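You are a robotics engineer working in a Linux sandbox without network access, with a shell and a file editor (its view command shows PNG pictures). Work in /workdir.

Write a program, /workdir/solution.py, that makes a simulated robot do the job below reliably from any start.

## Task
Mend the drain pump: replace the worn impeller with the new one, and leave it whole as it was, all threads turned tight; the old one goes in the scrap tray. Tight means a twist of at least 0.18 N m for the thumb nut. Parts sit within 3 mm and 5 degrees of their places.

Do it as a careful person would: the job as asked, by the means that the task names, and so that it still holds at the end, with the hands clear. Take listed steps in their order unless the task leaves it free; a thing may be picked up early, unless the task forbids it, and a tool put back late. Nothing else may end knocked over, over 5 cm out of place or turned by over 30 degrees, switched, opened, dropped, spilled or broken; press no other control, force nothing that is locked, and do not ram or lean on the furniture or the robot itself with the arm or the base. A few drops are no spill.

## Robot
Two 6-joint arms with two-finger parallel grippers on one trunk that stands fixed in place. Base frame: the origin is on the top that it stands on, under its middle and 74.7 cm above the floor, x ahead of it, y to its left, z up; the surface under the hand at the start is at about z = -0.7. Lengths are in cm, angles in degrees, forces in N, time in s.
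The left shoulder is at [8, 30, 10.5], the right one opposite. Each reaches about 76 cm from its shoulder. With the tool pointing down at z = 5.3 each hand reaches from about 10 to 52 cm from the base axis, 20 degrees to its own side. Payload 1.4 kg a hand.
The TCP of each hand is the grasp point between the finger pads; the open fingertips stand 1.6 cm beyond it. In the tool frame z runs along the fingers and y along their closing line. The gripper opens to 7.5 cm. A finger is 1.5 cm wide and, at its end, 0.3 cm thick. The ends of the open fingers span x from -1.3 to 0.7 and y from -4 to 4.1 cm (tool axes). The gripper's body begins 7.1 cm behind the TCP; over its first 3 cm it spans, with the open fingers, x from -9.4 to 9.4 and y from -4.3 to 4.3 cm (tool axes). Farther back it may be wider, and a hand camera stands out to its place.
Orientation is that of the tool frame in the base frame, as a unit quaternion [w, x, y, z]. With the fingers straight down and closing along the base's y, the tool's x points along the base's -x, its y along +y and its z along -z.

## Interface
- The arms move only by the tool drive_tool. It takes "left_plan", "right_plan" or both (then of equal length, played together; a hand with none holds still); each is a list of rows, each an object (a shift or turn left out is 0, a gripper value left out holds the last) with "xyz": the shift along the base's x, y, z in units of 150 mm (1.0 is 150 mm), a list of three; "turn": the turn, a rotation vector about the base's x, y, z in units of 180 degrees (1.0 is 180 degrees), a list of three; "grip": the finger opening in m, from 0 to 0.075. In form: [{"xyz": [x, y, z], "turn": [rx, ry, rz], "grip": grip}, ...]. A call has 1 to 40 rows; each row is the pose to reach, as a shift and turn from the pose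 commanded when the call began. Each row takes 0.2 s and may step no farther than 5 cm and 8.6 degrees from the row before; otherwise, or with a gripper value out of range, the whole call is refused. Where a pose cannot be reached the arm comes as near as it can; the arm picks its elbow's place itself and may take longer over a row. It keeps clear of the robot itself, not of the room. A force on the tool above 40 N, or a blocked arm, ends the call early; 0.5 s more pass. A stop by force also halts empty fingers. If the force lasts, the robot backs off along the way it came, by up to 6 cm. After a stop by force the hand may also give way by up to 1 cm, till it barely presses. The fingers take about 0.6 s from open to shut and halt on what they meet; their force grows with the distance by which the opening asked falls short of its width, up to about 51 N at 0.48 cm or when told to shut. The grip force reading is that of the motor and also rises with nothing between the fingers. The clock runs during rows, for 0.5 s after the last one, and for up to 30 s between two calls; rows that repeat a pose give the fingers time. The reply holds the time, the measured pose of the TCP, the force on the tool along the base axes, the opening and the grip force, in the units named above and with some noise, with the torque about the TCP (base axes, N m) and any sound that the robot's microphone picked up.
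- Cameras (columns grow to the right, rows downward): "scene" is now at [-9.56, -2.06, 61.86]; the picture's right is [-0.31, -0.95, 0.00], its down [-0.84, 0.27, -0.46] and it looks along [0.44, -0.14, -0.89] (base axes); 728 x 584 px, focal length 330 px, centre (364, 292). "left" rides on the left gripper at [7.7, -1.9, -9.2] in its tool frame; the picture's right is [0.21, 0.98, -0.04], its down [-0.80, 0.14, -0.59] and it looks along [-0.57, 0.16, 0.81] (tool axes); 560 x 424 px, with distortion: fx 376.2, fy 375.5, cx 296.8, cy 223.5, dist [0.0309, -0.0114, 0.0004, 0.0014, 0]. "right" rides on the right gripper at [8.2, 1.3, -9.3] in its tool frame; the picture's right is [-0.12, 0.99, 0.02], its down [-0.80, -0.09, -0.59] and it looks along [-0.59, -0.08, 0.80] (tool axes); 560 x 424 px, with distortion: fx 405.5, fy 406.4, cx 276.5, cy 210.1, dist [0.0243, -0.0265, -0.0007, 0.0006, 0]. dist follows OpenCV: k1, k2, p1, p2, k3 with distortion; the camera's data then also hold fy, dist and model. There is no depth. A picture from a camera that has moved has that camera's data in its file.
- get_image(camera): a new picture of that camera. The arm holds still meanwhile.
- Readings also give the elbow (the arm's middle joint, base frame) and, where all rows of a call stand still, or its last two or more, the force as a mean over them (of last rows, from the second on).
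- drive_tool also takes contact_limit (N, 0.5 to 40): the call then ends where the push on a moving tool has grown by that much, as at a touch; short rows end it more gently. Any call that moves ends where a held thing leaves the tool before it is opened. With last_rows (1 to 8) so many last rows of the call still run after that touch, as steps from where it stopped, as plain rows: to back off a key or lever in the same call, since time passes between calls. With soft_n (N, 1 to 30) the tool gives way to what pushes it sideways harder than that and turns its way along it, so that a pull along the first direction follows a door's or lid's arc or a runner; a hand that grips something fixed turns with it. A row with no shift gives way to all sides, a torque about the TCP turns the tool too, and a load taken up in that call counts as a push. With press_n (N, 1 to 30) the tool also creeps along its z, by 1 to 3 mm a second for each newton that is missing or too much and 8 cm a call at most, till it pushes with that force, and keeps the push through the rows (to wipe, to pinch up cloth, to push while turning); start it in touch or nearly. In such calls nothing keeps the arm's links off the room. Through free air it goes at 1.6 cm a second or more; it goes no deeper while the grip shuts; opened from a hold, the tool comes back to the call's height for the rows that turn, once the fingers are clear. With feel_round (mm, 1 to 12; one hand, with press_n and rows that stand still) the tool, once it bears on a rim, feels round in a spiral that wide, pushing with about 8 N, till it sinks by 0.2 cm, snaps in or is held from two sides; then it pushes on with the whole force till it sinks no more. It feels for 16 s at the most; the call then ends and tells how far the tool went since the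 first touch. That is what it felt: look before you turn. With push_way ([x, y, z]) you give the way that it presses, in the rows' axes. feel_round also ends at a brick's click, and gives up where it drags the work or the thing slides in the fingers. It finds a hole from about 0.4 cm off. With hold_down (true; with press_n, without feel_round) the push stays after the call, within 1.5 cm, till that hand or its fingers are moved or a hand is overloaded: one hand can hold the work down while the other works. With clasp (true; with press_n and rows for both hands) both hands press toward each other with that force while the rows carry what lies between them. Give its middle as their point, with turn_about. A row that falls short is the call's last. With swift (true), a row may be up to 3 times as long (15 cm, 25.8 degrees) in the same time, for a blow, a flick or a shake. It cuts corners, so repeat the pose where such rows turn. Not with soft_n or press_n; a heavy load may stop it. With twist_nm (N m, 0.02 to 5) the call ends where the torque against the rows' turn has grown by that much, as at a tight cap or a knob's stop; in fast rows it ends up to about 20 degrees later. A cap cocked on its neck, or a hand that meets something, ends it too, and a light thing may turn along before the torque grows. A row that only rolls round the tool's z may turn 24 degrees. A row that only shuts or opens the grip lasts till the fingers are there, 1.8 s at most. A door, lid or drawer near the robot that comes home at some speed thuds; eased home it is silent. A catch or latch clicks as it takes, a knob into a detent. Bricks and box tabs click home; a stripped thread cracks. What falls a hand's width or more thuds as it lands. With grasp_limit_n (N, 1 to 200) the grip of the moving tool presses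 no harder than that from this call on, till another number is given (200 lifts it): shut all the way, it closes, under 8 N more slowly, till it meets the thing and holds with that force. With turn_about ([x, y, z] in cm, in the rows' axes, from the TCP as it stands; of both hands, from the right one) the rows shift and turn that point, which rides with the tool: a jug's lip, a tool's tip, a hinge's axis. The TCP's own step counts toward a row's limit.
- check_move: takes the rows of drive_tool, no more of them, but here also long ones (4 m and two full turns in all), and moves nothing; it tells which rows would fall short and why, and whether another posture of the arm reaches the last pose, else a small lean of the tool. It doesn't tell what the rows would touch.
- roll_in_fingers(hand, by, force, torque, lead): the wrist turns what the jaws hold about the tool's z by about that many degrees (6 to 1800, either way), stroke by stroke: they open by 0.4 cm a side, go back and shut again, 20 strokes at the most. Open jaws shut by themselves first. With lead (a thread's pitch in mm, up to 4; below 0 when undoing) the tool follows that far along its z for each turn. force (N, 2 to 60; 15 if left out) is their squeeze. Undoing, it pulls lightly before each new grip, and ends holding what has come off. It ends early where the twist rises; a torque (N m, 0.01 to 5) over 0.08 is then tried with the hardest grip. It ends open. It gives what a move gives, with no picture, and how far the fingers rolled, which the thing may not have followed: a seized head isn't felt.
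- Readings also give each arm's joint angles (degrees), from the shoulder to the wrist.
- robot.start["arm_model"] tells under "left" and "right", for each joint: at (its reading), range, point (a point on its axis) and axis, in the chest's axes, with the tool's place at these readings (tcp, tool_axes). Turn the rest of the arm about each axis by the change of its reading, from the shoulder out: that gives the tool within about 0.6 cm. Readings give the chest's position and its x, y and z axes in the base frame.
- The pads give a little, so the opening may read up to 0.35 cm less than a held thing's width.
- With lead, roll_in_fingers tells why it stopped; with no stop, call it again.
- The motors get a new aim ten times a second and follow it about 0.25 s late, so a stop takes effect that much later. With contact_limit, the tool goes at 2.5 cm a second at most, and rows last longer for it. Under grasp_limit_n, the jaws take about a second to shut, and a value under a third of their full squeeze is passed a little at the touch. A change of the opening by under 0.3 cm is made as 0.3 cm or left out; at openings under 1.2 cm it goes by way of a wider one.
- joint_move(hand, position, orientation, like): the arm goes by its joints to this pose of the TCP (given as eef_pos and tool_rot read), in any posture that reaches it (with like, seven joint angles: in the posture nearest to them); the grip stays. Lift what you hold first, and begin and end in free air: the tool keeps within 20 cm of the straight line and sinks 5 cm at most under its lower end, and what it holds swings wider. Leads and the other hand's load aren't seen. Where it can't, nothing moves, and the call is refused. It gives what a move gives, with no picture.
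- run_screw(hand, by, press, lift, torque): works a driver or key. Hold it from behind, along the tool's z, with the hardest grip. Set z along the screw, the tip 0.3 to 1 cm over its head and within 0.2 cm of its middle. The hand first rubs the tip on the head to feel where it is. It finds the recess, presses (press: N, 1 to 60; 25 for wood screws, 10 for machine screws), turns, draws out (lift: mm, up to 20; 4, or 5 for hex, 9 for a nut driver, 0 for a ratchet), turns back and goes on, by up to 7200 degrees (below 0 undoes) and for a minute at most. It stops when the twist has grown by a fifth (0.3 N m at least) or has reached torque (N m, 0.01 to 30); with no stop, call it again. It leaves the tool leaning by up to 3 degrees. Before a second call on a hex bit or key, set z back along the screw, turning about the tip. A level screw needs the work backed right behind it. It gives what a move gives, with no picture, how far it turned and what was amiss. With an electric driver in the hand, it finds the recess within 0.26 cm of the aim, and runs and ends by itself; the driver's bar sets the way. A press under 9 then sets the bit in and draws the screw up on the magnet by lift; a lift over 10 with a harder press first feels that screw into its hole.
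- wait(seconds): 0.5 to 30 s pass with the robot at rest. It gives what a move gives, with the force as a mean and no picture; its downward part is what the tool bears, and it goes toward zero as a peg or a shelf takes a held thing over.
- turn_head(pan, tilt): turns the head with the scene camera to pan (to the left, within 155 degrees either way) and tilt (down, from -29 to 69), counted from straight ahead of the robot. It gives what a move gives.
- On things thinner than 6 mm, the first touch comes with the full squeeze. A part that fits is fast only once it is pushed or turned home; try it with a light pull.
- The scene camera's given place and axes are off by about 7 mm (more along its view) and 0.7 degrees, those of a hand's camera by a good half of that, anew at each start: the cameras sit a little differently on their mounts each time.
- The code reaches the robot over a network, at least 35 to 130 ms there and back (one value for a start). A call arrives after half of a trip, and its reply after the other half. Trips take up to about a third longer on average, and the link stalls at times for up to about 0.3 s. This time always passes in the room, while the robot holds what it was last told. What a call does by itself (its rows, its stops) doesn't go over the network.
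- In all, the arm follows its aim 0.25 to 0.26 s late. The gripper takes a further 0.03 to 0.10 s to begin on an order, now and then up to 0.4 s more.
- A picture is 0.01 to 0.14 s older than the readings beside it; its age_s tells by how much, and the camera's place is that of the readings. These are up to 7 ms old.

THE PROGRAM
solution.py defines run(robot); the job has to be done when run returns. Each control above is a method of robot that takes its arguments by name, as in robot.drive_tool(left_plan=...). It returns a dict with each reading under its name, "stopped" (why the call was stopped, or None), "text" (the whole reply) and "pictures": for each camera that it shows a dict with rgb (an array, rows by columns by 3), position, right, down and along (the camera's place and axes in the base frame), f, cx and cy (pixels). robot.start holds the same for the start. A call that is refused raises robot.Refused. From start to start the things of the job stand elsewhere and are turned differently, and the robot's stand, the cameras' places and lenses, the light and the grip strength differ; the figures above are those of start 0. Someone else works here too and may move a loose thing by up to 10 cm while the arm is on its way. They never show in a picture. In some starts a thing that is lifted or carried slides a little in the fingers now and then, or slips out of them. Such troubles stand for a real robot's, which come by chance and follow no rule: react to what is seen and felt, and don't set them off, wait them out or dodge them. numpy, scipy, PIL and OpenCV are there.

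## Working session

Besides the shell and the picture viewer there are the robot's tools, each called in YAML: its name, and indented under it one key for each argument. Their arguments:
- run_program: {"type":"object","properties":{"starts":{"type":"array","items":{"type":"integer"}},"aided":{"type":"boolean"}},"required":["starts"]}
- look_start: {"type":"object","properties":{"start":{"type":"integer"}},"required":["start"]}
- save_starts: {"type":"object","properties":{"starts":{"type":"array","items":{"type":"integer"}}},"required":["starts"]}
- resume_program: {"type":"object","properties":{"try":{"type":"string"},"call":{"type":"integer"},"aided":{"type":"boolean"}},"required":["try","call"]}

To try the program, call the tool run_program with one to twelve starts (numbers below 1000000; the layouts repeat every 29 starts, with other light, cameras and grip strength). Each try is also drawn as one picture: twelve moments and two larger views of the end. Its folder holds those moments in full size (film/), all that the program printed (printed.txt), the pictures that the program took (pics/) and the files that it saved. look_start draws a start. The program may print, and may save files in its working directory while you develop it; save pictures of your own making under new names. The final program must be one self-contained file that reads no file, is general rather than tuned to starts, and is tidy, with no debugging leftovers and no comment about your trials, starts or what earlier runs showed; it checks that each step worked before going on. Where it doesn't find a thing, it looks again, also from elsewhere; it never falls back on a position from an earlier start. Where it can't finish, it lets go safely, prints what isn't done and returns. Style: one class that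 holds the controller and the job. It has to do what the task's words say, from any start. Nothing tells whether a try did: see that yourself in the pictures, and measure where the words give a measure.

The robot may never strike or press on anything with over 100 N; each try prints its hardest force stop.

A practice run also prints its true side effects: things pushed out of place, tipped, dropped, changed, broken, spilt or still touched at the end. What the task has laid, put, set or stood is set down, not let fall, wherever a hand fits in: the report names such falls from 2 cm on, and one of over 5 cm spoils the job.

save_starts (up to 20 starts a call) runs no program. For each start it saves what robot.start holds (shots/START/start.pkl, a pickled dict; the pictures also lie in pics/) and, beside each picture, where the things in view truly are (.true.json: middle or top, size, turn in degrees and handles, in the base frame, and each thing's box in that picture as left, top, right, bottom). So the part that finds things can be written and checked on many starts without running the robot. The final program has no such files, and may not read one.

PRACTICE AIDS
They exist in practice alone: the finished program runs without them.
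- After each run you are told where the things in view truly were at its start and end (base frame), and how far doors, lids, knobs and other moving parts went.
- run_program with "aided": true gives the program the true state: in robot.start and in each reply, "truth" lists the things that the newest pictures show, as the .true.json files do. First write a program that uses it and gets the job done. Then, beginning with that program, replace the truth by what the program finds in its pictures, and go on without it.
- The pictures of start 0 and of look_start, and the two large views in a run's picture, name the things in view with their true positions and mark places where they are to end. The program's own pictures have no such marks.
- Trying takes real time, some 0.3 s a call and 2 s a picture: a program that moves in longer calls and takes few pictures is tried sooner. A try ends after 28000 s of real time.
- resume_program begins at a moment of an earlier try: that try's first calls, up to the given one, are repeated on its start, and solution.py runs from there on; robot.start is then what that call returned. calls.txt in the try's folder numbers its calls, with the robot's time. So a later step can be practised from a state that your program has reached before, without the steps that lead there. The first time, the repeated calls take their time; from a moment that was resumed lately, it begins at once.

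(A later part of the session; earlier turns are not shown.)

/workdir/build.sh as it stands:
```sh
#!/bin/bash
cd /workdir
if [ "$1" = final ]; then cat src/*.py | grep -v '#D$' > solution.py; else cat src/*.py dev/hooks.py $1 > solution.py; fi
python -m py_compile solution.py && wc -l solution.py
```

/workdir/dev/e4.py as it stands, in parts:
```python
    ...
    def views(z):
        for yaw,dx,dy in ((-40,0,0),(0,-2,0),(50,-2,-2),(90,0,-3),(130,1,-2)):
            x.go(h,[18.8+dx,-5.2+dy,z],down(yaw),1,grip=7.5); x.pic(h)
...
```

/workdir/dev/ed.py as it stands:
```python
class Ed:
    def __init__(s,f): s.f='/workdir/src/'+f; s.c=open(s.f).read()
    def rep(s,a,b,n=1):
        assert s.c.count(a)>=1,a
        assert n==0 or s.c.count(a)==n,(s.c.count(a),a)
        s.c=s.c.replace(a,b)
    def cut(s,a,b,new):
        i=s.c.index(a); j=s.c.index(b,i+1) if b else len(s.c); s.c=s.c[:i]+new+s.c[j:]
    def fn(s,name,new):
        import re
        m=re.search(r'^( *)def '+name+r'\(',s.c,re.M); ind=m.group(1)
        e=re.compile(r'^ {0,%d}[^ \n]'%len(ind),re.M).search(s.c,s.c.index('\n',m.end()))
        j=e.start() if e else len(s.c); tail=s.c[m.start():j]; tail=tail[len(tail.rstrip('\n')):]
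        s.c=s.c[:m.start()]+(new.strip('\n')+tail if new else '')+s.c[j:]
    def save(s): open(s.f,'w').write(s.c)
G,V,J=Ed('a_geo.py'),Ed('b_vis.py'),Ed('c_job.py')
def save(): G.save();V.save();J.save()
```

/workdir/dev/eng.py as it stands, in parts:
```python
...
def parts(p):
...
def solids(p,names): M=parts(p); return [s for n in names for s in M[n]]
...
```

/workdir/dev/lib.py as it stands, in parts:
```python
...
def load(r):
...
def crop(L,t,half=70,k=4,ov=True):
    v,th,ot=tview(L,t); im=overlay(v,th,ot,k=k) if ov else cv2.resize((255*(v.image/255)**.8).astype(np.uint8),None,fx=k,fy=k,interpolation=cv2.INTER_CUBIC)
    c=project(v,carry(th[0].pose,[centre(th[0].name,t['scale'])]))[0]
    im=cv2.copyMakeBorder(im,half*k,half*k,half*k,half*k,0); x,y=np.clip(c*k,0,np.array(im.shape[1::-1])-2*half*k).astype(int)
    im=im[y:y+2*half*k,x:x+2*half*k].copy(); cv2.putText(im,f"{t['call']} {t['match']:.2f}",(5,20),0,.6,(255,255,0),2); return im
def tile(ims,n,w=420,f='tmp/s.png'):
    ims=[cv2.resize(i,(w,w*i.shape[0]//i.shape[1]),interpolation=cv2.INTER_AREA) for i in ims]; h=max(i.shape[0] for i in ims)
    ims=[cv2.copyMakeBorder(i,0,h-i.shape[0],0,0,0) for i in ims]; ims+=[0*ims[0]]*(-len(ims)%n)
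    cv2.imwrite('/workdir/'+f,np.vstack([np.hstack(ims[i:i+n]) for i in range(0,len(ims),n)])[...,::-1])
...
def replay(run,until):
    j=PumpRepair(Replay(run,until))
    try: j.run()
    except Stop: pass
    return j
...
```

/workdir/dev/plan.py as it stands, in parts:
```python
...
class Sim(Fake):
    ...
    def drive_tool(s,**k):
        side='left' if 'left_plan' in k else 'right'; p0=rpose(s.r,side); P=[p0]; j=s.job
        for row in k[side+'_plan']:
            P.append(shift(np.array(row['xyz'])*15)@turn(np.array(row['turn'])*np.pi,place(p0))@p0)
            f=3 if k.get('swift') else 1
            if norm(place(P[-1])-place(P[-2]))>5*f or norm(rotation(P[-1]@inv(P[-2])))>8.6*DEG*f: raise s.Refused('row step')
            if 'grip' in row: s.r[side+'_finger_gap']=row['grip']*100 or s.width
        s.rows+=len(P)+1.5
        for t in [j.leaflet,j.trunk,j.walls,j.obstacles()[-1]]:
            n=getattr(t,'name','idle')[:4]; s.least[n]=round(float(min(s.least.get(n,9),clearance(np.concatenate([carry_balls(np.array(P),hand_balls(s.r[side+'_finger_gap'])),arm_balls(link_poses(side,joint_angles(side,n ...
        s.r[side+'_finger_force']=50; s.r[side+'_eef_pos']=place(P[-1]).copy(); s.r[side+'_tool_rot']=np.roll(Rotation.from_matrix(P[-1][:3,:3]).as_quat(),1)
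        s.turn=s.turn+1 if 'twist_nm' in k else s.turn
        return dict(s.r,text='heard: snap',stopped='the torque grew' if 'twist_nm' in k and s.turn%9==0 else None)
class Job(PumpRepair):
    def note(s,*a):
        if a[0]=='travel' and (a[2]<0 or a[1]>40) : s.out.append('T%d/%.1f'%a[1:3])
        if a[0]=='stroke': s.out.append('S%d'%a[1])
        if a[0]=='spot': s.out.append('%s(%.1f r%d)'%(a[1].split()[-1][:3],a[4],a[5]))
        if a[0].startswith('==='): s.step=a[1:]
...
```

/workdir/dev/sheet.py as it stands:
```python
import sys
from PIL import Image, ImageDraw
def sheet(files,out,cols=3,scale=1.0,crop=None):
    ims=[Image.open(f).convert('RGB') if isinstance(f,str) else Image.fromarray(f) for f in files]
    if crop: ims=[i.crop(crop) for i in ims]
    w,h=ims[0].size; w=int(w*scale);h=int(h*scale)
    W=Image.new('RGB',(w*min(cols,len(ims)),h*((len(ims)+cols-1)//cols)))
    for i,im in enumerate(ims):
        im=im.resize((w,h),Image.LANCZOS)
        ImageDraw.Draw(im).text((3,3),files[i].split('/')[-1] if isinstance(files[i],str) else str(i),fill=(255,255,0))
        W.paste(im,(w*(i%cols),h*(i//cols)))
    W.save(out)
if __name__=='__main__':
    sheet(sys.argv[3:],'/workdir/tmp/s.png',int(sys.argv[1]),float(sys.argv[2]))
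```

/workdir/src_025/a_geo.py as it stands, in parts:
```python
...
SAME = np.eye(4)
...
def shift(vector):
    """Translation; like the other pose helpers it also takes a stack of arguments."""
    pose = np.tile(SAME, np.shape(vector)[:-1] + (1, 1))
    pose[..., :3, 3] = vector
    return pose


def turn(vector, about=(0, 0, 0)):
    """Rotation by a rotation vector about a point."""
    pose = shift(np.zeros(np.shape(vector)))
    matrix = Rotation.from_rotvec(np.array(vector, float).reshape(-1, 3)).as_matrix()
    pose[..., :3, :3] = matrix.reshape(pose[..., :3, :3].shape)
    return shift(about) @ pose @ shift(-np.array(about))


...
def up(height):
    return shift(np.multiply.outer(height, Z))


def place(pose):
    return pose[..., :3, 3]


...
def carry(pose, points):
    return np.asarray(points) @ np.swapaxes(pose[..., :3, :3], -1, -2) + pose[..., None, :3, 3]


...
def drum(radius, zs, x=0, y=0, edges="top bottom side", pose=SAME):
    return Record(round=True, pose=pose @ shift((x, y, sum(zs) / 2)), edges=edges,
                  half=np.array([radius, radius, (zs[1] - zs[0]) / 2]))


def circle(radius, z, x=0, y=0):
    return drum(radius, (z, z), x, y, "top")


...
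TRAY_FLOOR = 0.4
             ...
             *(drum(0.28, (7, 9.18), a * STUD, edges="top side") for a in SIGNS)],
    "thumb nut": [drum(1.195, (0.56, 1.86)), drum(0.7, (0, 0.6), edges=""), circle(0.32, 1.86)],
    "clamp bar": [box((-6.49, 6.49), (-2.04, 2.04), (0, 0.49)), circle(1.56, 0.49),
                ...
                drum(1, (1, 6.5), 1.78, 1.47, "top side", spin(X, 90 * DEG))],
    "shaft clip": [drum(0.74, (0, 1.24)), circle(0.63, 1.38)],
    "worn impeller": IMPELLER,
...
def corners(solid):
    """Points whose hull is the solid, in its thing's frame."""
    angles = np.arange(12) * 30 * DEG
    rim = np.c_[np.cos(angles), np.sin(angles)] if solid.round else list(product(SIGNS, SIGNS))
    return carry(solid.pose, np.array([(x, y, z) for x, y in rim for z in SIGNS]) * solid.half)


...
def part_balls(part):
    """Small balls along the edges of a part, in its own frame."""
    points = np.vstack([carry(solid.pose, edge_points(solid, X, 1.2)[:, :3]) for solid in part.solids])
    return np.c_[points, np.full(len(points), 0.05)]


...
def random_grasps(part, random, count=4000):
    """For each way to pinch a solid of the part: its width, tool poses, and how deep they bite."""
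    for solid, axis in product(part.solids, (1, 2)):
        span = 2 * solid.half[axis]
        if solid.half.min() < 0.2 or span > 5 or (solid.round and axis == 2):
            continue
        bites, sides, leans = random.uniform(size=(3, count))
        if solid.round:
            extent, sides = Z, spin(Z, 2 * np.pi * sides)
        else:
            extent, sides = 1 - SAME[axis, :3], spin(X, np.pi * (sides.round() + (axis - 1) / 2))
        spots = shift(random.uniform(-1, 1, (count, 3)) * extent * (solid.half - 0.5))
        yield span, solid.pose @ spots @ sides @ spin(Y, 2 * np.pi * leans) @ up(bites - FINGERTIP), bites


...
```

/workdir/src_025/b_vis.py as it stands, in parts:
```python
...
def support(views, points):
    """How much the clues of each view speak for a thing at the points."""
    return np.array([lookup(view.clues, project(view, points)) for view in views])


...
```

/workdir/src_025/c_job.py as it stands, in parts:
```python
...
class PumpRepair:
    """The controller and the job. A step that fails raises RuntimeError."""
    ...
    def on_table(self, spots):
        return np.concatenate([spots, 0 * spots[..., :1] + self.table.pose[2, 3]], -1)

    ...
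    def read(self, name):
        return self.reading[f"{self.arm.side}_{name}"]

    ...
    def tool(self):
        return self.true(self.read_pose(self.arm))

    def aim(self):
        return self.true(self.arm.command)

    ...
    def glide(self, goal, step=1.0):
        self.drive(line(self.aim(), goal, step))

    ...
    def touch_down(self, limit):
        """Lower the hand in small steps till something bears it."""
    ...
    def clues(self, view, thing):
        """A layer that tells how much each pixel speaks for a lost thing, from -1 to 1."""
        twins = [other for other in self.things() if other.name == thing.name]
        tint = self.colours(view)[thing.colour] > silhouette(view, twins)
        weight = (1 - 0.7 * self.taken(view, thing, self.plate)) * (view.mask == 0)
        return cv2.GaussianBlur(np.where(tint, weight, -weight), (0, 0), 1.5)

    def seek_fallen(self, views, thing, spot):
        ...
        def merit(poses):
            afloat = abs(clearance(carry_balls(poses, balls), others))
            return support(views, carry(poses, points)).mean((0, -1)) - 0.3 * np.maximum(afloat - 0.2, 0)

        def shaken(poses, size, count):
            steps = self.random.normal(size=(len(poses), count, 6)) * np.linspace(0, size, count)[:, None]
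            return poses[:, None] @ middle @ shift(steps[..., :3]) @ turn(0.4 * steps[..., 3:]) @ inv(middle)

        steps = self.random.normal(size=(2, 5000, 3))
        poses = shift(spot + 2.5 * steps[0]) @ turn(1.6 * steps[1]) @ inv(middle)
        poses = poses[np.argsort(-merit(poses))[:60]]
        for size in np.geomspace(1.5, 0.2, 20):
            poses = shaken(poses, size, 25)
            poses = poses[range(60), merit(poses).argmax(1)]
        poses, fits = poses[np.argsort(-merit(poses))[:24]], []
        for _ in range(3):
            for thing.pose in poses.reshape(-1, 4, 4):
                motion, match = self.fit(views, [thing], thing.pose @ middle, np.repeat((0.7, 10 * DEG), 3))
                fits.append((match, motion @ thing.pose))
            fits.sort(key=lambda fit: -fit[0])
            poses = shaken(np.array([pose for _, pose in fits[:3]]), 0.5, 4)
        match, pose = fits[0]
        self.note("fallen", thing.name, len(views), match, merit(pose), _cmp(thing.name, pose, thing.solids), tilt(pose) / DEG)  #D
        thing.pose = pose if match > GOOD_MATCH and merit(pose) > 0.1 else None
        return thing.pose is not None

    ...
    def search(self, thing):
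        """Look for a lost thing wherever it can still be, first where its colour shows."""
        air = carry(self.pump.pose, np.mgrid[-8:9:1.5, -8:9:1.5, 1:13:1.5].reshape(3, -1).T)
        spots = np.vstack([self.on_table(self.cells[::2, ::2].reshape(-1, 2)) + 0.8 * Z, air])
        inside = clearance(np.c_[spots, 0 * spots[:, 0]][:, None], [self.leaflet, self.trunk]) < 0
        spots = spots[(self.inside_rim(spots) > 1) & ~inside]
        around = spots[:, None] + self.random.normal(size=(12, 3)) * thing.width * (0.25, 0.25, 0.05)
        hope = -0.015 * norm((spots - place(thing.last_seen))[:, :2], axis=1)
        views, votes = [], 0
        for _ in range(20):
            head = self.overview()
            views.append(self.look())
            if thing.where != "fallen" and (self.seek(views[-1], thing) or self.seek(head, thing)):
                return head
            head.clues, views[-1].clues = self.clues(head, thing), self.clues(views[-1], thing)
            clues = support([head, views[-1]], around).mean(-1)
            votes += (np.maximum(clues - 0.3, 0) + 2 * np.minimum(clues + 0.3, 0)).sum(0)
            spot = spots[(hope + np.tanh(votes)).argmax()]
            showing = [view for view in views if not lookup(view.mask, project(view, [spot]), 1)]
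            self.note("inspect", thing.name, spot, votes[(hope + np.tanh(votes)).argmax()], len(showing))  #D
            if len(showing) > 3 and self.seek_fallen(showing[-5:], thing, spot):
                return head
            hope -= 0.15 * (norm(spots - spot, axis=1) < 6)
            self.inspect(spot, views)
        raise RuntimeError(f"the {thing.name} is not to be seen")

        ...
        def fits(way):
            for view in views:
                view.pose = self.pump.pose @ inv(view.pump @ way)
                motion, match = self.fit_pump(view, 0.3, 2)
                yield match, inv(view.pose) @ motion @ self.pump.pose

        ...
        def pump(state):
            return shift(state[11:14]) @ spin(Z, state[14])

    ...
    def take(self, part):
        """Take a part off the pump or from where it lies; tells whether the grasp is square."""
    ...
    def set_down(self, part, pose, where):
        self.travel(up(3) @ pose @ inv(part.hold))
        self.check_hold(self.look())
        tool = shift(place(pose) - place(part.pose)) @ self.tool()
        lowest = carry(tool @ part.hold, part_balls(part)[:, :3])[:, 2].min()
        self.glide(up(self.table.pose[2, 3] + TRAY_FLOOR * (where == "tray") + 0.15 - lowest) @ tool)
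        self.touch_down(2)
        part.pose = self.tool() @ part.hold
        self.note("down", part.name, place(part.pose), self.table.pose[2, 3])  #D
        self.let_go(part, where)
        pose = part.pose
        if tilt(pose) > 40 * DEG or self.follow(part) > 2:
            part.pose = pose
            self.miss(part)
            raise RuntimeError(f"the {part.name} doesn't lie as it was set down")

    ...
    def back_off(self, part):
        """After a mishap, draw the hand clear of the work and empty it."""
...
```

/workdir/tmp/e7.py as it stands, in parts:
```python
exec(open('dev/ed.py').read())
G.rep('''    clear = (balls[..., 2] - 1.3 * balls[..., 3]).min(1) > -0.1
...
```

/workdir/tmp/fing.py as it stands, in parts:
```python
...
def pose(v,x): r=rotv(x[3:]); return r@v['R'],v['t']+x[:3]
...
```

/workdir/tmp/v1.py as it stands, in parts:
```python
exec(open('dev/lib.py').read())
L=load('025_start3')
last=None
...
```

View /workdir/tmp/s.png

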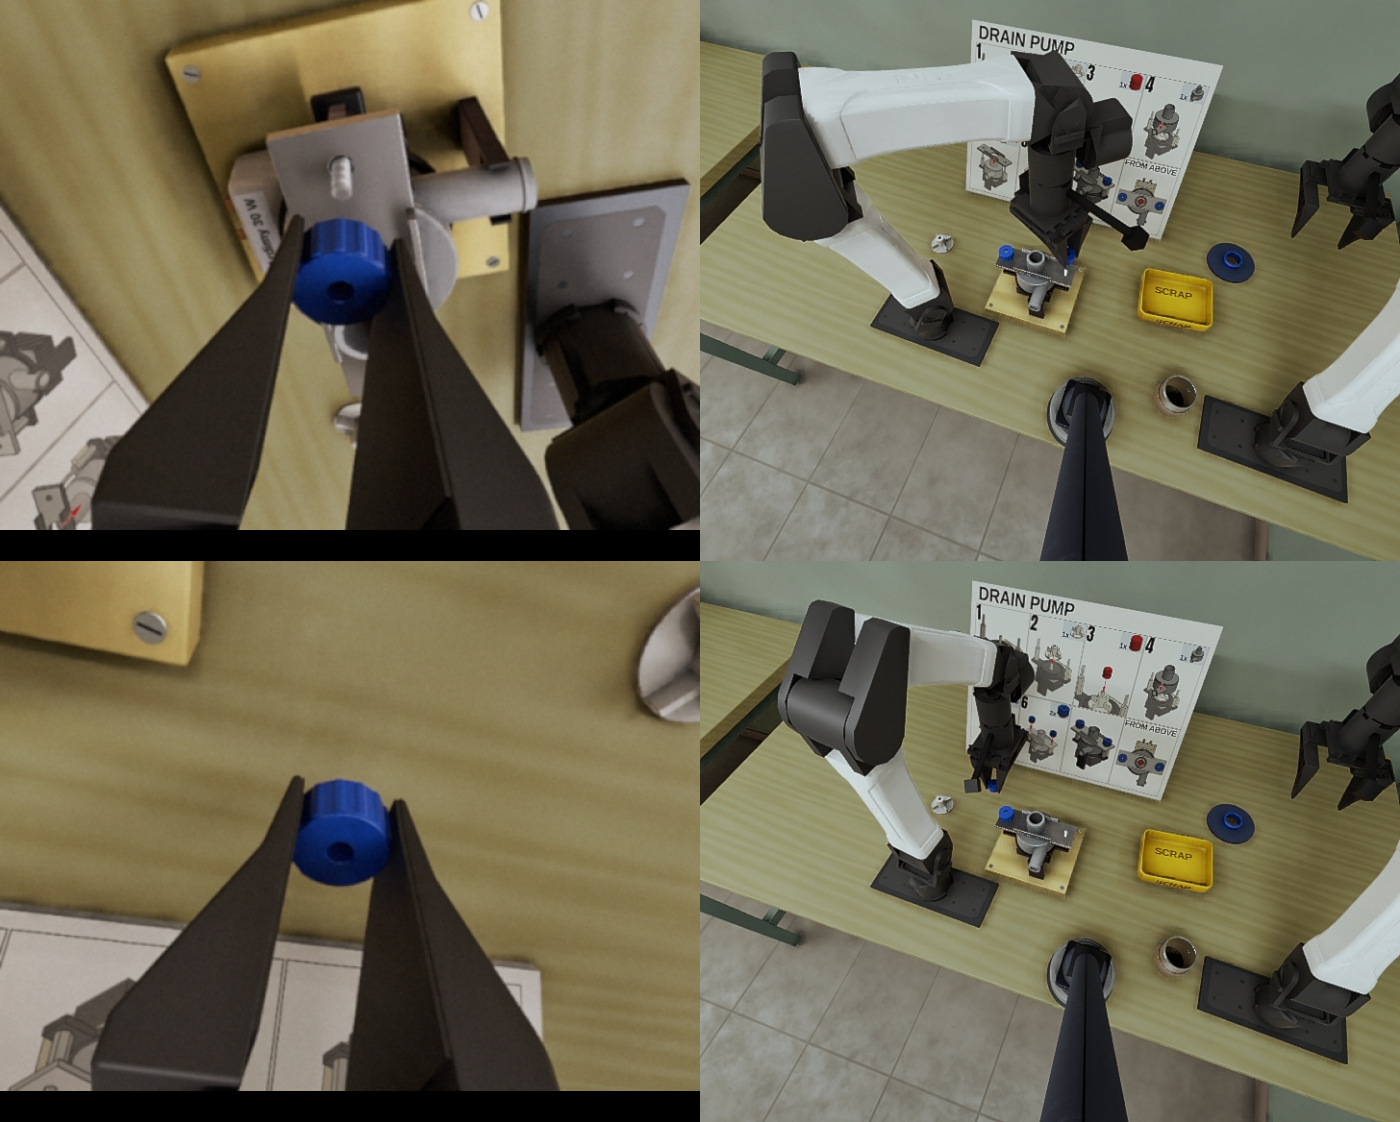

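```bash
cd /workdir && cat > tmp/v2.py <<'EOF'
exec(open('dev/lib.py').read())
L=load('025_start3')
for n in (64,66,67):
    c,k,r=L['rec'][n-1]
    print(n,c,[ (np.round(np.array(x['xyz'])*15,2).tolist(),np.round(np.array(x['turn'])*180,1).tolist()) for x in k['left_plan']][-5:])
    print('\n'.join(l for l in r['text'].split('\n') if not l.startswith(('right','chest','head'))))
    print([t for t in L['tru'][n+1] if 'nut' in t['name']])
j=replay('025_start3',66)
print(j.tool(), j.table.pose[2,3], j.arm.errors)
EOF
OMP_NUM_THREADS=1 python tmp/v2.py
```

```text
64 drive_tool [([8.68, 18.55, -1.79], [3.3, -0.7, -65.2]), ([8.92, 18.52, -3.37], [3.3, -0.7, -65.2]), ([9.1, 18.49, -6.52], [3.3, -0.7, -65.2]), ([8.88, 18.51, -9.62], [3.3, -0.7, -65.2]), ([8.63, 18.53, -11.13], [3.3, -0.7, -65.2])]
time_s: 150.1
left_eef_pos: [27.82, 27.4, 4.51]
left_tool_rot: [0.015, 0.015, 1.0, 0.013]
left_ft_force: [0.3, -0.4, 0.2]
left_wrist_torque: [0.0, 0.0, 0.03]
left_finger_gap: 2.39
left_finger_force: 50.9
left_joint angles: [7.0, -0.3, 0.0, 123.2, 55.6, 91.7, 5.3]
left_elbow: [7.81, 29.82, 36.89]
left joints allow a turn about the tool's z of: [130.0, -120.0]
[{'name': 'thumb nut', 'centre': [18.8, 20.1, 10.0], 'size': [2.6, 2.6, 2.0], 'yaw': 112.0, 'tilt': 0, 'foot_top_z': [9.1, 11.0]}, {'name': 'thumb nut', 'centre': [28.2, 27.3, 3.5], 'size': [2.6, 2.6, 2.0], 'yaw': 45.0, 'tilt': 1, 'foot_top_z': [2.5, 4.5]}]
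66 drive_tool [([-0.01, -0.0, -0.87], [0.0, -0.0, 0.0]), ([-0.03, -0.0, -1.73], [0.1, -0.1, 0.1]), ([-0.04, -0.0, -2.6], [0.1, -0.1, 0.1]), ([-0.06, -0.0, -3.47], [0.1, -0.1, 0.1])]
time_s: 152.0
left_eef_pos: [27.62, 27.33, 1.31]
left_tool_rot: [0.014, 0.016, 1.0, 0.013]
left_ft_force: [1.1, -0.8, 0.5]
left_wrist_torque: [0.03, 0.03, -0.02]
left_finger_gap: 2.39
left_finger_force: 51.2
left_joint angles: [7.2, 2.3, 0.0, 128.4, 47.8, 91.6, 5.3]
left_elbow: [9.1, 29.58, 36.89]
left joints allow a turn about the tool's z of: [130.0, -120.0]
stops so far: 1, the hardest at 40 N
stopped in row 4 (left hand): the force on the tool passed its limit at 40 N (the readings are from after the stop); the commanded pose is now the measured one
[{'name': 'thumb nut', 'centre': [18.8, 20.1, 10.0], 'size': [2.6, 2.6, 2.0], 'yaw': 112.0, 'tilt': 0, 'foot_top_z': [9.1, 11.0]}, {'name': 'thumb nut', 'centre': [28.0, 27.4, 3.4], 'size': [2.6, 2.6, 2.0], 'yaw': 45.0, 'tilt': 1, 'foot_top_z': [2.4, 4.4]}]
67 drive_tool [([0.0, 0.0, 0.67], [0.0, 0.0, 0.0]), ([0.01, 0.0, 1.34], [0.0, 0.0, 0.0]), ([0.01, 0.0, 2.01], [0.0, 0.0, 0.0]), ([0.01, 0.01, 2.68], [0.0, 0.0, 0.0]), ([0.02, 0.01, 3.36], [0.0, 0.0, 0.0])]
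time_s: 153.6
left_eef_pos: [27.61, 27.32, 4.47]
left_tool_rot: [0.012, 0.016, 1.0, 0.013]
left_ft_force: [-0.1, 0.5, -0.6]
left_wrist_torque: [0.0, -0.05, 0.0]
left_finger_gap: 2.39
left_finger_force: 51.1
left_joint angles: [7.3, -0.4, 0.0, 123.4, 55.8, 91.6, 5.3]
left_elbow: [7.81, 29.8, 36.89]
left joints allow a turn about the tool's z of: [130.0, -120.0]
stops so far: 1, the hardest at 40 N
[{'name': 'thumb nut', 'centre': [18.8, 20.1, 10.0], 'size': [2.6, 2.6, 2.0], 'yaw': 112.0, 'tilt': 0, 'foot_top_z': [9.1, 11.0]}, {'name': 'thumb nut', 'centre': [28.0, 27.4, 3.4], 'size': [2.6, 2.6, 2.0], 'yaw': 45.0, 'tilt': 1, 'foot_top_z': [2.4, 4.4]}]
Mishap: stopped in row 4 (left hand): the force on the tool passed its limit at 40 N (the readings are from after the stop); the commanded pose is now the measured one.
[[-1.    0.02  0.01 27.89]
 [ 0.02  1.    0.02 27.39]
 [-0.01  0.02 -1.    1.61]
 [ 0.    0.    0.    1.  ]] -0.4560730993265121 [ 0.    0.01  0.    0.02 -0.01  0.01  0.92  0.1  -0.01  0.   -0.02]
```

```bash
cd /workdir && cat > tmp/v3.py <<'EOF'
exec(open('dev/lib.py').read())
L=load('025_start23')
best={}
for t in L['tr']:
    if t['things'][0][0] in('shaft clip','thumb nut') and t['call'] in (167,172,175,254,259,262,493,515,523,549,556,563,586,595,602,606):
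        if t['call'] not in best or t['match']>best[t['call']]['match']: best[t['call']]=t
tile([crop(L,t,55,4,False) for t in best.values()],6,250)
EOF
python tmp/v3.py
```

```text
(no output)
```

View /workdir/tmp/s.png

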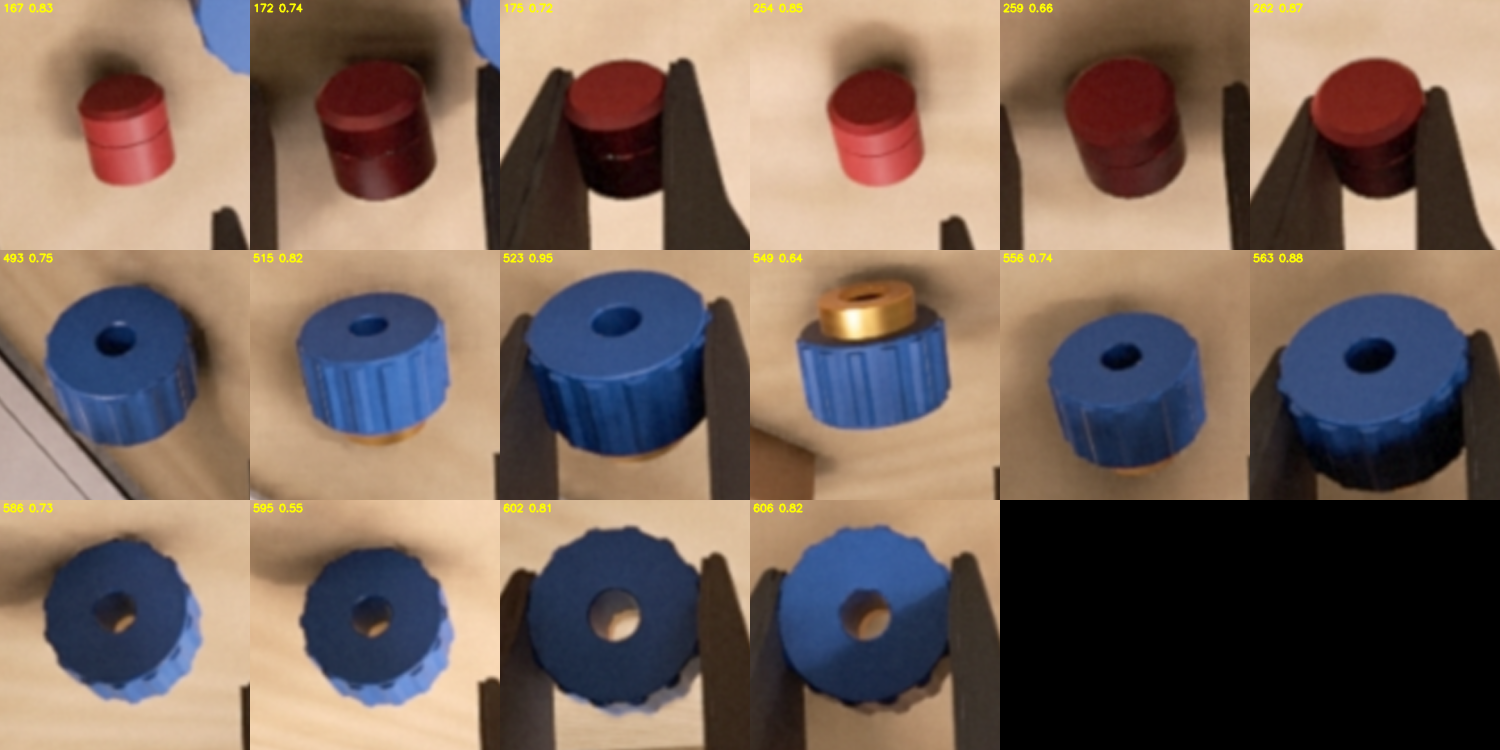

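```bash
cd /workdir && cat > tmp/e8.py <<'EOF'
exec(open('dev/ed.py').read())
G.rep('''    "thumb nut": [drum(1.195, (0.56, 1.86)), drum(0.7, (0, 0.6), edges=""), circle(0.32, 1.86)],''',
'''    "thumb nut": [drum(1.195, (0.56, 1.86)), drum(0.72, (0, 0.56)), circle(0.32, 1.86), circle(0.32, 0)],''')
G.rep('''[drum(0.74, (0, 1.24)), circle(0.63, 1.38)]''','''[drum(0.74, (0, 1.24)), circle(0.63, 1.38), circle(0.32, 0)]''')
G.rep('''        if solid.half.min() < 0.2 or span > 5 or (solid.round and axis == 2):
            continue''','''        thin = solid.half.min() < (0.05 if solid.round else 0.2)
        if thin or span > 5 or (solid.round and axis == 2):
            continue''')
G.rep('''extent * (solid.half - 0.5))''','''extent * np.maximum(solid.half - 0.5, 0.1))''')
J.rep('''        tool = shift(place(pose) - place(part.pose)) @ self.tool()
        lowest = carry(tool @ part.hold, part_balls(part)[:, :3])[:, 2].min()
        self.glide(up(self.table.pose[2, 3] + TRAY_FLOOR * (where == "tray") + 0.15 - lowest) @ tool)
        self.touch_down(2)''','''        way = place(pose) - place(part.pose)
        lowest = carry(part.pose, part_balls(part)[:, :3])[:, 2].min()
        way[2] = self.table.pose[2, 3] + TRAY_FLOOR * (where == "tray") + 0.5 - lowest
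        self.glide(shift(way) @ self.aim(), 0.7)
        self.touch_down(2.5)''')
J.rep('''self.on_table(self.cells[::2, ::2].reshape(-1, 2))''','''self.on_table(self.cells.reshape(-1, 2))''')
J.rep('''        around = spots[:, None] + self.random.normal(size=(12, 3)) * thing.width * (0.25, 0.25, 0.05)''',
'''        around = spots[:, None] + corners(drum(0.5 * thing.solids[0].half[1], (0, 0)))[::2]''')
J.rep('''            clues = support([head, views[-1]], around).mean(-1)
            votes += (np.maximum(clues - 0.3, 0) + 2 * np.minimum(clues + 0.3, 0)).sum(0)''',
'''            clues = support([head, views[-1]], around)
            votes += (np.maximum(clues.mean(-1) - 0.3, 0) + 2 * np.minimum(clues.max(-1) + 0.3, 0)).sum(0)''')
J.rep('''        poses, fits = poses[np.argsort(-merit(poses))[:24]], []
''','''        poses, fits = poses[np.argsort(-merit(poses))[:24]], []
        ways_up = (SAME, turn(np.pi * Y, place(thing.solids[0].pose)))
''')
J.rep('''shaken(np.array([pose for _, pose in fits[:3]]), 0.5, 4)''','''shaken(np.array([pose @ way for _, pose in fits[:3] for way in ways_up]), 0.5, 3)''')
J.fn('move','''
    def move(self, part, put, where):
        """Take a part and put it in its next place, afresh as often as something goes wrong."""
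        for attempt in range(12):
            try:
                if attempt:
                    self.back_off(part)
                if part.where != where and self.take(part):
                    put(part)
                if part.where == where:
                    return
            except RuntimeError as mishap:
                print(f"Mishap: {mishap}.")
                self.note("MISHAP", mishap, [f.name for f in _tb.extract_tb(mishap.__traceback__)][1:], place(self.tool()))  #D
        raise RuntimeError(f"the {part.name} could not be put in its place")
''')
save()
EOF
echo; grep -n '"pump"' src/c_job.py
```

```text
39:        self.pump = Record(name="pump", pose=None, margin=0)
44:        self.parts = [Record(name=name, seat=np.array(seat), pose=None, where="pump", margin=0,
73:        return [self.pump, self.plate] + [part for part in self.parts if part.where == "pump"]
814:        if part.where == "pump":
874:        self.held, nut.where = None, "pump"
1024:        self.let_go(part, "pump")
```

```bash
cd /workdir && python - <<'EOF'
s=open('tmp/e8.py').read()
i=s.index("J.fn('move'")
s=s[:i]+'''J.rep("""        for attempt in range(8):
            try:
                if attempt:
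                    self.back_off(part)
""","""        for attempt in range(12):
            try:
                if attempt:
                    self.back_off(part)
                if put == self.lay_down and part.where == "table":
                    return
""")
save()
'''
open('tmp/e8.py','w').write(s)
EOF
python tmp/e8.py
cat > dev/x_slip.py <<'EOF'


# practice only: let the held part slip at random moments
import sys as _sys
SLIP_P=0.016; SLIP_MAX=3; SLIP_ONLY=None; SLIP_SEED=1
_drive=PumpRepair.drive; _S=Record(n=0,rng=None,parts=[])
def _d(self,poses,gap=None,**o):
    caller=_sys._getframe(1).f_code.co_name; c2=_sys._getframe(2).f_code.co_name
    if self.held and _S.n<SLIP_MAX and not any(p is self.held for p in _S.parts) and (caller=='travel' or (caller=='rise' and c2=='take')) and (not SLIP_ONLY or self.held.name in SLIP_ONLY):
        if _S.rng is None: _S.rng=np.random.default_rng(SLIP_SEED+int(abs(self.pump.pose[0,3])*1e5))
        hit=np.flatnonzero(_S.rng.random(len(poses))<SLIP_P*(0.4 if caller=='rise' else 1))
        if len(hit):
            _S.n+=1; _S.parts.append(self.held); _drive(self,poses[:hit[0]+1],gap,**o); part,self.held=self.held,None
            self.note('FORCED',part.name,caller,carry(inv(self.pump.pose),[place(self.tool()@part.hold)])[0])
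            k=hit[0]+1; _drive(self,[*poses[k:k+1],*poses[k-1:][:2][-1:]],self.read('finger_gap')+.5)
            self.held=part; return _drive(self,[self.aim()]*2,0)
    return _drive(self,poses,gap,**o)
PumpRepair.drive=_d
_print=print
def print(*a,**k):
    if 'file' in k or not str(a[0]).startswith('Mishap'): _print(*((str(a[0])[:90],) if 'file' not in k else a),**k)
EOF
bash build.sh dev/x_slip.py
```

```text
1743 solution.py
```

run_program:
  starts: [0,2,4,10,11,13,14,15,16,17,19,20]
  aided: true

```text
start 0: the program ran to its end; ended at 841 s after 496 calls; force stops 0; side effects: none; picture: runs/026_start0/film.png
truly, at the start (base frame, cm): new impeller middle [18.8, 7.9, 0.5], turned -106.0 degrees; pump housing middle [17.3, -5.0, 8.1], turned -97.0 degrees; clamp bar middle [18.8, -5.2, 8.8], turned -97.0 degrees; thumb nut middle [19.4, -0.1, 9.6], turned 3.0 degrees; thumb nut middle [18.3, -10.2, 9.6], turned -112.0 degrees; scrap top [21.8, -32.7, -0.3], turned -82.0 degrees; scrap tray middle [21.8, -32.7, 0.8], turned -82.0 degrees; dust filter middle [35.2, -37.6, 0.2], turned -97.0 degrees; leaflet middle [44.2, -4.7, 13.6], turned -94.0 degrees; trim sleeve middle [-3.0, -38.2, 2.2], turned -97.0 degrees
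truly, at the end (base frame, cm): pump housing middle [17.3, -5.0, 8.1], turned -97.0 degrees; clamp bar middle [18.8, -5.1, 8.8], turned -97.0 degrees; thumb nut middle [19.4, -0.1, 9.6], turned -92.0 degrees; thumb nut middle [18.3, -10.2, 9.6], turned -26.0 degrees; worn impeller middle [22.0, -34.8, 0.9], turned 158.0 degrees; scrap top [21.8, -32.7, -0.3], turned -82.0 degrees; scrap tray middle [21.8, -32.7, 0.8], turned -82.0 degrees; dust filter middle [35.2, -37.6, 0.2], turned -97.0 degrees; leaflet middle [44.2, -4.7, 13.6], turned -94.0 degrees; trim sleeve middle [-3.0, -38.2, 2.2], turned -97.0 degrees
The pump is mended.

start 2: the program ran to its end; ended at 595 s after 369 calls; force stops 0; side effects: none; picture: runs/026_start2/film.png
truly, at the start (base frame, cm): new impeller middle [0.8, 9.5, 1.3], turned -104.0 degrees; pump housing middle [12.9, -8.8, 9.2], turned -86.0 degrees; clamp bar middle [14.5, -8.7, 10.0], turned -86.0 degrees; thumb nut middle [14.2, -3.3, 10.9], turned -38.0 degrees; thumb nut middle [14.9, -14.1, 10.9], turned 92.0 degrees; scrap top [21.8, -36.3, 0.4], turned -90.0 degrees; dust filter middle [36.4, -38.4, 0.9], turned -103.0 degrees; scrap tray middle [21.8, -36.3, 1.5], turned -90.0 degrees; leaflet middle [39.0, -3.5, 12.8], turned -101.0 degrees; trim sleeve middle [-0.2, -42.0, 2.9], turned -100.0 degrees
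truly, at the end (base frame, cm): new impeller middle [12.4, -3.1, 3.2], turned 110.0 degrees; pump housing middle [-0.7, -12.0, 3.2], turned -81.0 degrees; clamp bar middle [9.6, -51.9, 0.7], turned 100.0 degrees; shaft clip middle [14.5, 4.8, 0.7], turned -141.0 degrees; thumb nut middle [22.0, 3.3, 1.0], turned -4.0 degrees; thumb nut middle [10.0, 4.8, 1.0], turned -116.0 degrees; worn impeller middle [21.9, -34.3, 1.7], turned -167.0 degrees; scrap top [21.8, -36.3, 0.4], turned -90.0 degrees; scrap tray middle [21.8, -36.3, 1.5], turned -90.0 degrees; dust filter middle [36.4, -38.4, 0.9], turned -103.0 degrees; trim sleeve middle [-0.2, -42.0, 2.9], turned -100.0 degrees; leaflet middle [39.0, -3.5, 12.8], turned -101.0 degrees
Stopped because the new impeller could not be put in its place. Not done:

start 4: the program ran to its end; ended at 1253 s after 778 calls; force stops 2, the hardest at 47 N; side effects: none; picture: runs/026_start4/film.png
truly, at the start (base frame, cm): new impeller middle [17.3, 5.3, 0.9], turned -124.0 degrees; pump housing middle [17.5, -10.6, 8.3], turned -83.0 degrees; clamp bar middle [19.0, -10.4, 9.0], turned -83.0 degrees; thumb nut middle [18.4, -5.5, 9.9], turned 158.0 degrees; thumb nut middle [19.6, -15.4, 9.8], turned -83.0 degrees; scrap top [27.9, -37.5, 0.1], turned -79.0 degrees; dust filter middle [48.2, -40.1, 0.6], turned -99.0 degrees; scrap tray middle [27.9, -37.5, 1.2], turned -79.0 degrees; leaflet middle [41.1, 1.1, 13.2], turned -100.0 degrees; trim sleeve middle [3.2, -45.5, 2.6], turned -109.0 degrees
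truly, at the end (base frame, cm): 
Stopped because the clamp bar could not be put in its place. Not done:

start 10: the program ran to its end; ended at 808 s after 469 calls; force stops 0; side effects: none; picture: runs/026_start10/film.png
truly, at the start (base frame, cm): new impeller middle [30.7, -15.9, 0.8], turned -102.0 degrees; pump housing middle [21.4, -34.2, 8.4], turned -84.0 degrees; clamp bar middle [22.9, -34.1, 9.1], turned -84.0 degrees; thumb nut middle [22.4, -29.0, 9.9], turned -84.0 degrees; thumb nut middle [23.5, -39.1, 9.9], turned -152.0 degrees; scrap top [31.5, -58.4, 0.0], turned -90.0 degrees; trim sleeve middle [10.6, -64.3, 2.5], turned -101.0 degrees; scrap tray middle [31.5, -58.4, 1.1], turned -90.0 degrees; dust filter middle [54.8, -66.5, 0.5], turned -57.0 degrees
truly, at the end (base frame, cm): pump housing middle [21.4, -34.3, 8.4], turned -84.0 degrees; clamp bar middle [22.9, -34.1, 9.1], turned -84.0 degrees; shaft clip middle [22.9, -34.1, 8.6], turned -100.0 degrees; thumb nut middle [22.4, -29.0, 9.9], turned 54.0 degrees; thumb nut middle [23.5, -39.1, 9.9], turned 6.0 degrees; worn impeller middle [31.5, -60.7, 1.2], turned -151.0 degrees; scrap top [31.5, -58.4, 0.0], turned -90.0 degrees; leaflet middle [51.4, -26.8, 13.4], turned -72.0 degrees; scrap tray middle [31.5, -58.4, 1.1], turned -90.0 degrees; trim sleeve middle [10.6, -64.3, 2.5], turned -101.0 degrees
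The pump is mended.

start 11: the program ran to its end; ended at 813 s after 515 calls; force stops 0; side effects: none; picture: runs/026_start11/film.png
truly, at the start (base frame, cm): new impeller middle [36.9, 15.4, 0.7], turned -58.0 degrees; pump housing middle [19.7, 12.0, 8.3], turned -101.0 degrees; clamp bar middle [21.2, 11.7, 9.0], turned -101.0 degrees; thumb nut middle [22.2, 16.8, 9.9], turned 11.0 degrees; thumb nut middle [20.3, 6.7, 9.8], turned -101.0 degrees; scrap top [22.5, -14.0, -0.1], turned -97.0 degrees; dust filter middle [35.1, -28.3, 0.3], turned -71.0 degrees; leaflet middle [52.8, 7.8, 13.6], turned -100.0 degrees; scrap tray middle [22.5, -14.0, 1.0], turned -97.0 degrees; trim sleeve middle [2.6, -16.6, 2.4], turned -101.0 degrees
truly, at the end (base frame, cm): pump housing middle [19.7, 12.0, 8.3], turned -100.0 degrees; clamp bar middle [21.2, 11.7, 9.1], turned -100.0 degrees; thumb nut middle [22.2, 16.8, 9.8], turned -49.0 degrees; worn impeller middle [22.8, -12.2, 1.1], turned -68.0 degrees; scrap top [22.5, -14.0, -0.1], turned -97.0 degrees; dust filter middle [35.1, -28.3, 0.3], turned -71.0 degrees; scrap tray middle [22.5, -14.0, 1.0], turned -97.0 degrees; leaflet middle [53.1, 7.6, 13.6], turned -100.0 degrees; trim sleeve middle [2.6, -16.6, 2.4], turned -101.0 degrees
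Stopped because the thumb nut could not be put in its place. Not done:

start 13: the program ran to its end; ended at 669 s after 405 calls; force stops 0; side effects: none; picture: runs/026_start13/film.png
truly, at the start (base frame, cm): new impeller middle [15.1, -22.6, 0.7], turned 55.0 degrees; pump housing middle [18.5, -9.5, 7.9], turned -80.0 degrees; clamp bar middle [19.9, -9.2, 8.6], turned -80.0 degrees; thumb nut middle [19.1, -4.5, 9.3], turned -80.0 degrees; thumb nut middle [20.7, -14.0, 9.3], turned -80.0 degrees; scrap top [30.6, -35.8, 0.0], turned -72.0 degrees; dust filter middle [45.5, -32.2, 0.4], turned -100.0 degrees; scrap tray middle [30.6, -35.8, 1.1], turned -72.0 degrees; leaflet middle [44.4, 1.5, 12.7], turned -61.0 degrees; trim sleeve middle [5.8, -46.1, 2.5], turned -38.0 degrees
truly, at the end (base frame, cm): pump housing middle [18.5, -9.5, 7.9], turned -81.0 degrees; clamp bar middle [19.9, -9.3, 8.6], turned -81.0 degrees; thumb nut middle [19.1, -4.5, 9.3], turned 101.0 degrees; thumb nut middle [20.7, -14.0, 9.3], turned -178.0 degrees; worn impeller middle [29.9, -33.9, 1.1], turned -146.0 degrees; scrap top [30.6, -35.8, 0.0], turned -72.0 degrees; scrap tray middle [30.6, -35.8, 1.1], turned -72.0 degrees; dust filter middle [45.5, -32.2, 0.4], turned -100.0 degrees; leaflet middle [44.4, 1.5, 12.7], turned -61.0 degrees; trim sleeve middle [5.8, -46.1, 2.5], turned -38.0 degrees
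The pump is mended.

start 14: the program ran to its end; ended at 1074 s after 584 calls; force stops 0; side effects: none; picture: runs/026_start14/film.png
truly, at the start (base frame, cm): new impeller middle [13.8, 6.3, 0.5], turned 113.0 degrees; pump housing middle [17.6, 17.2, 8.5], turned -93.0 degrees; clamp bar middle [19.2, 17.1, 9.3], turned -93.0 degrees; thumb nut middle [19.5, 22.5, 10.2], turned 79.0 degrees; thumb nut middle [18.9, 11.7, 10.1], turned -93.0 degrees; scrap top [23.1, -12.2, -0.3], turned -84.0 degrees; leaflet middle [48.5, 24.0, 13.1], turned -110.0 degrees; dust filter middle [40.5, -18.8, 0.1], turned -64.0 degrees; scrap tray middle [23.1, -12.2, 0.8], turned -84.0 degrees; trim sleeve middle [-0.9, -14.5, 2.2], turned -83.0 degrees
truly, at the end (base frame, cm): pump housing middle [17.5, 17.2, 8.5], turned -94.0 degrees; clamp bar middle [19.1, 17.0, 9.3], turned -94.0 degrees; shaft clip middle [19.2, 17.1, 8.7], turned -123.0 degrees; thumb nut middle [19.5, 22.5, 10.1], turned -165.0 degrees; thumb nut middle [18.9, 11.7, 10.1], turned 46.0 degrees; worn impeller middle [23.0, -10.6, 0.9], turned -94.0 degrees; scrap top [23.1, -12.7, -0.3], turned -86.0 degrees; dust filter middle [40.5, -18.8, 0.1], turned -64.0 degrees; leaflet middle [48.5, 24.0, 13.1], turned -110.0 degrees; scrap tray middle [23.1, -12.7, 0.8], turned -86.0 degrees; trim sleeve middle [-0.9, -14.5, 2.2], turned -83.0 degrees
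The pump is mended.

start 15: the program ran to its end; ended at 1159 s after 818 calls; force stops 0; side effects: none; picture: runs/026_start15/film.png
truly, at the start (base frame, cm): new impeller middle [13.9, 5.3, 0.7], turned -96.0 degrees; pump housing middle [13.1, 16.9, 8.0], turned -91.0 degrees; clamp bar middle [14.5, 16.9, 8.7], turned -91.0 degrees; thumb nut middle [14.6, 21.7, 9.6], turned -148.0 degrees; thumb nut middle [14.5, 12.0, 9.6], turned -140.0 degrees; scrap top [19.6, -11.5, 0.0], turned -95.0 degrees; leaflet middle [42.6, 24.4, 12.5], turned -96.0 degrees; dust filter middle [34.5, -15.4, 0.5], turned -36.0 degrees; scrap tray middle [19.6, -11.5, 1.1], turned -95.0 degrees
truly, at the end (base frame, cm): pump housing middle [13.1, 16.9, 8.0], turned -91.0 degrees; clamp bar middle [14.5, 16.9, 8.7], turned -90.0 degrees; shaft clip middle [14.5, 16.9, 8.2], turned -110.0 degrees; thumb nut middle [14.6, 21.7, 9.4], turned 0.0 degrees; thumb nut middle [14.5, 12.0, 9.4], turned -120.0 degrees; worn impeller middle [19.7, -9.6, 1.1], turned -95.0 degrees; scrap top [19.6, -11.5, 0.0], turned -95.0 degrees; dust filter middle [34.5, -15.4, 0.5], turned -36.0 degrees; leaflet middle [42.7, 24.4, 12.5], turned -96.0 degrees; scrap tray middle [19.6, -11.5, 1.1], turned -95.0 degrees
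The pump is mended.

start 16: the program ran to its end; ended at 620 s after 377 calls; force stops 0; side effects: none; picture: runs/026_start16/film.png
truly, at the start (base frame, cm): new impeller middle [25.7, -35.9, 0.9], turned -29.0 degrees; pump housing middle [18.7, -21.9, 8.9], turned -84.0 degrees; clamp bar middle [20.4, -21.8, 9.7], turned -84.0 degrees; thumb nut middle [19.8, -16.3, 10.5], turned -84.0 degrees; thumb nut middle [20.9, -27.2, 10.5], turned -84.0 degrees; leaflet middle [49.4, -20.5, 13.0], turned -88.0 degrees; scrap tray middle [29.2, -48.7, 1.1], turned -71.0 degrees; dust filter middle [50.6, -49.0, 0.5], turned -88.0 degrees; trim sleeve middle [5.8, -56.0, 2.5], turned -39.0 degrees
truly, at the end (base frame, cm): new impeller middle [25.7, -35.9, 0.9], turned -29.0 degrees; clamp bar middle [27.1, -2.8, 0.3], turned -119.0 degrees; shaft clip middle [31.5, -11.7, 0.4], turned -22.0 degrees; thumb nut middle [16.7, -5.6, 0.6], turned -41.0 degrees; thumb nut middle [13.7, -10.0, 0.6], turned -116.0 degrees; worn impeller middle [27.1, -28.0, 2.7], turned -108.0 degrees; scrap top [29.2, -48.7, 0.0], turned -71.0 degrees; scrap tray middle [29.2, -48.7, 1.1], turned -71.0 degrees; leaflet middle [49.4, -20.4, 13.0], turned -89.0 degrees; trim sleeve middle [5.8, -56.0, 2.5], turned -39.0 degrees; dust filter middle [50.6, -49.0, 0.5], turned -88.0 degrees
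Stopped because the worn impeller could not be put in its place. Not done:

start 17: the program ran to its end; ended at 562 s after 306 calls; force stops 0; side effects: none; picture: runs/026_start17/film.png
truly, at the start (base frame, cm): new impeller middle [17.0, -0.3, 0.5], turned 153.0 degrees; pump housing middle [16.3, -16.1, 8.4], turned -98.0 degrees; clamp bar middle [17.9, -16.3, 9.2], turned -98.0 degrees; thumb nut middle [18.7, -11.0, 10.2], turned 22.0 degrees; thumb nut middle [17.1, -21.7, 10.0], turned -98.0 degrees; leaflet middle [45.5, -22.7, 11.7], turned -86.0 degrees; scrap tray middle [19.8, -44.7, 0.7], turned -101.0 degrees; dust filter middle [38.6, -56.2, 0.1], turned -98.0 degrees; trim sleeve middle [-1.4, -46.0, 2.1], turned -57.0 degrees
truly, at the end (base frame, cm): new impeller middle [17.0, -0.3, 0.5], turned 153.0 degrees; pump housing middle [28.8, -32.6, 2.5], turned -140.0 degrees; clamp bar middle [28.3, 0.4, -0.1], turned -99.0 degrees; shaft clip middle [29.8, -17.4, -0.1], turned -60.0 degrees; thumb nut middle [7.1, -11.7, 0.2], turned -104.0 degrees; thumb nut middle [28.2, -26.3, 0.2], turned 141.0 degrees; worn impeller middle [20.1, -41.4, 0.9], turned 163.0 degrees; scrap top [19.8, -44.6, -0.4], turned -101.0 degrees; leaflet middle [45.5, -22.7, 11.7], turned -86.0 degrees; scrap tray middle [19.8, -44.6, 0.7], turned -101.0 degrees; dust filter middle [38.6, -56.2, 0.1], turned -98.0 degrees; trim sleeve middle [-1.4, -46.0, 2.1], turned -57.0 degrees
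Stopped because the worn impeller could not be put in its place. Not done:

start 19: the program ran to its end; ended at 1496 s after 782 calls; force stops 0; side effects: none; picture: runs/026_start19/film.png
truly, at the start (base frame, cm): new impeller middle [19.1, 5.3, 1.2], turned 3.0 degrees; pump housing middle [19.6, -10.1, 8.9], turned -81.0 degrees; clamp bar middle [21.2, -9.9, 9.7], turned -81.0 degrees; thumb nut middle [20.4, -4.7, 10.6], turned 82.0 degrees; thumb nut middle [22.0, -15.1, 10.6], turned -76.0 degrees; scrap top [31.8, -34.1, 0.4], turned -91.0 degrees; scrap tray middle [31.8, -34.1, 1.5], turned -91.0 degrees; dust filter middle [50.2, -39.7, 0.8], turned -59.0 degrees; leaflet middle [39.4, 0.7, 13.1], turned -73.0 degrees; trim sleeve middle [12.9, -41.5, 2.9], turned -81.0 degrees
truly, at the end (base frame, cm): pump housing middle [19.6, -10.2, 8.9], turned -81.0 degrees; clamp bar middle [21.1, -10.0, 9.7], turned -82.0 degrees; thumb nut middle [20.4, -4.7, 10.5], turned -173.0 degrees; thumb nut middle [22.0, -15.1, 10.5], turned -56.0 degrees; worn impeller middle [31.8, -36.1, 1.6], turned -137.0 degrees; scrap top [31.8, -34.1, 0.4], turned -91.0 degrees; scrap tray middle [31.8, -34.1, 1.5], turned -91.0 degrees; leaflet middle [39.4, 0.7, 13.1], turned -72.0 degrees; dust filter middle [50.2, -39.7, 0.8], turned -59.0 degrees
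The pump is mended.

start 20: the program ran to its end; ended at 400 s after 205 calls; force stops 0; side effects: none; picture: runs/026_start20/film.png
truly, at the start (base frame, cm): new impeller middle [24.4, 37.2, 0.4], turned 120.0 degrees; pump housing middle [17.7, 18.7, 8.0], turned -91.0 degrees; clamp bar middle [19.2, 18.7, 8.8], turned -91.0 degrees; thumb nut middle [19.3, 23.8, 9.6], turned -91.0 degrees; thumb nut middle [19.1, 13.5, 9.6], turned -91.0 degrees; scrap top [25.5, -7.1, -0.4], turned -94.0 degrees; leaflet middle [48.3, 24.7, 13.5], turned -103.0 degrees; dust filter middle [38.8, -12.0, 0.1], turned -95.0 degrees; scrap tray middle [25.5, -7.1, 0.7], turned -94.0 degrees; trim sleeve middle [7.1, -10.8, 2.1], turned -69.0 degrees
truly, at the end (base frame, cm): new impeller middle [24.4, 37.2, 0.4], turned 120.0 degrees; pump housing middle [17.7, 18.7, 8.0], turned -91.0 degrees; clamp bar middle [19.2, 18.7, 8.8], turned -91.0 degrees; thumb nut middle [19.3, 23.8, 9.6], turned -91.0 degrees; thumb nut middle [5.4, 2.9, 0.4], turned 151.0 degrees; scrap top [25.5, -7.1, -0.4], turned -94.0 degrees; dust filter middle [38.8, -12.0, 0.1], turned -95.0 degrees; leaflet middle [48.3, 24.7, 13.5], turned -103.0 degrees; scrap tray middle [25.5, -7.1, 0.7], turned -94.0 degrees; trim sleeve middle [7.1, -10.8, 2.1], turned -69.0 degrees
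Stopped because the thumb nut could not be put in its place. Not done:
```

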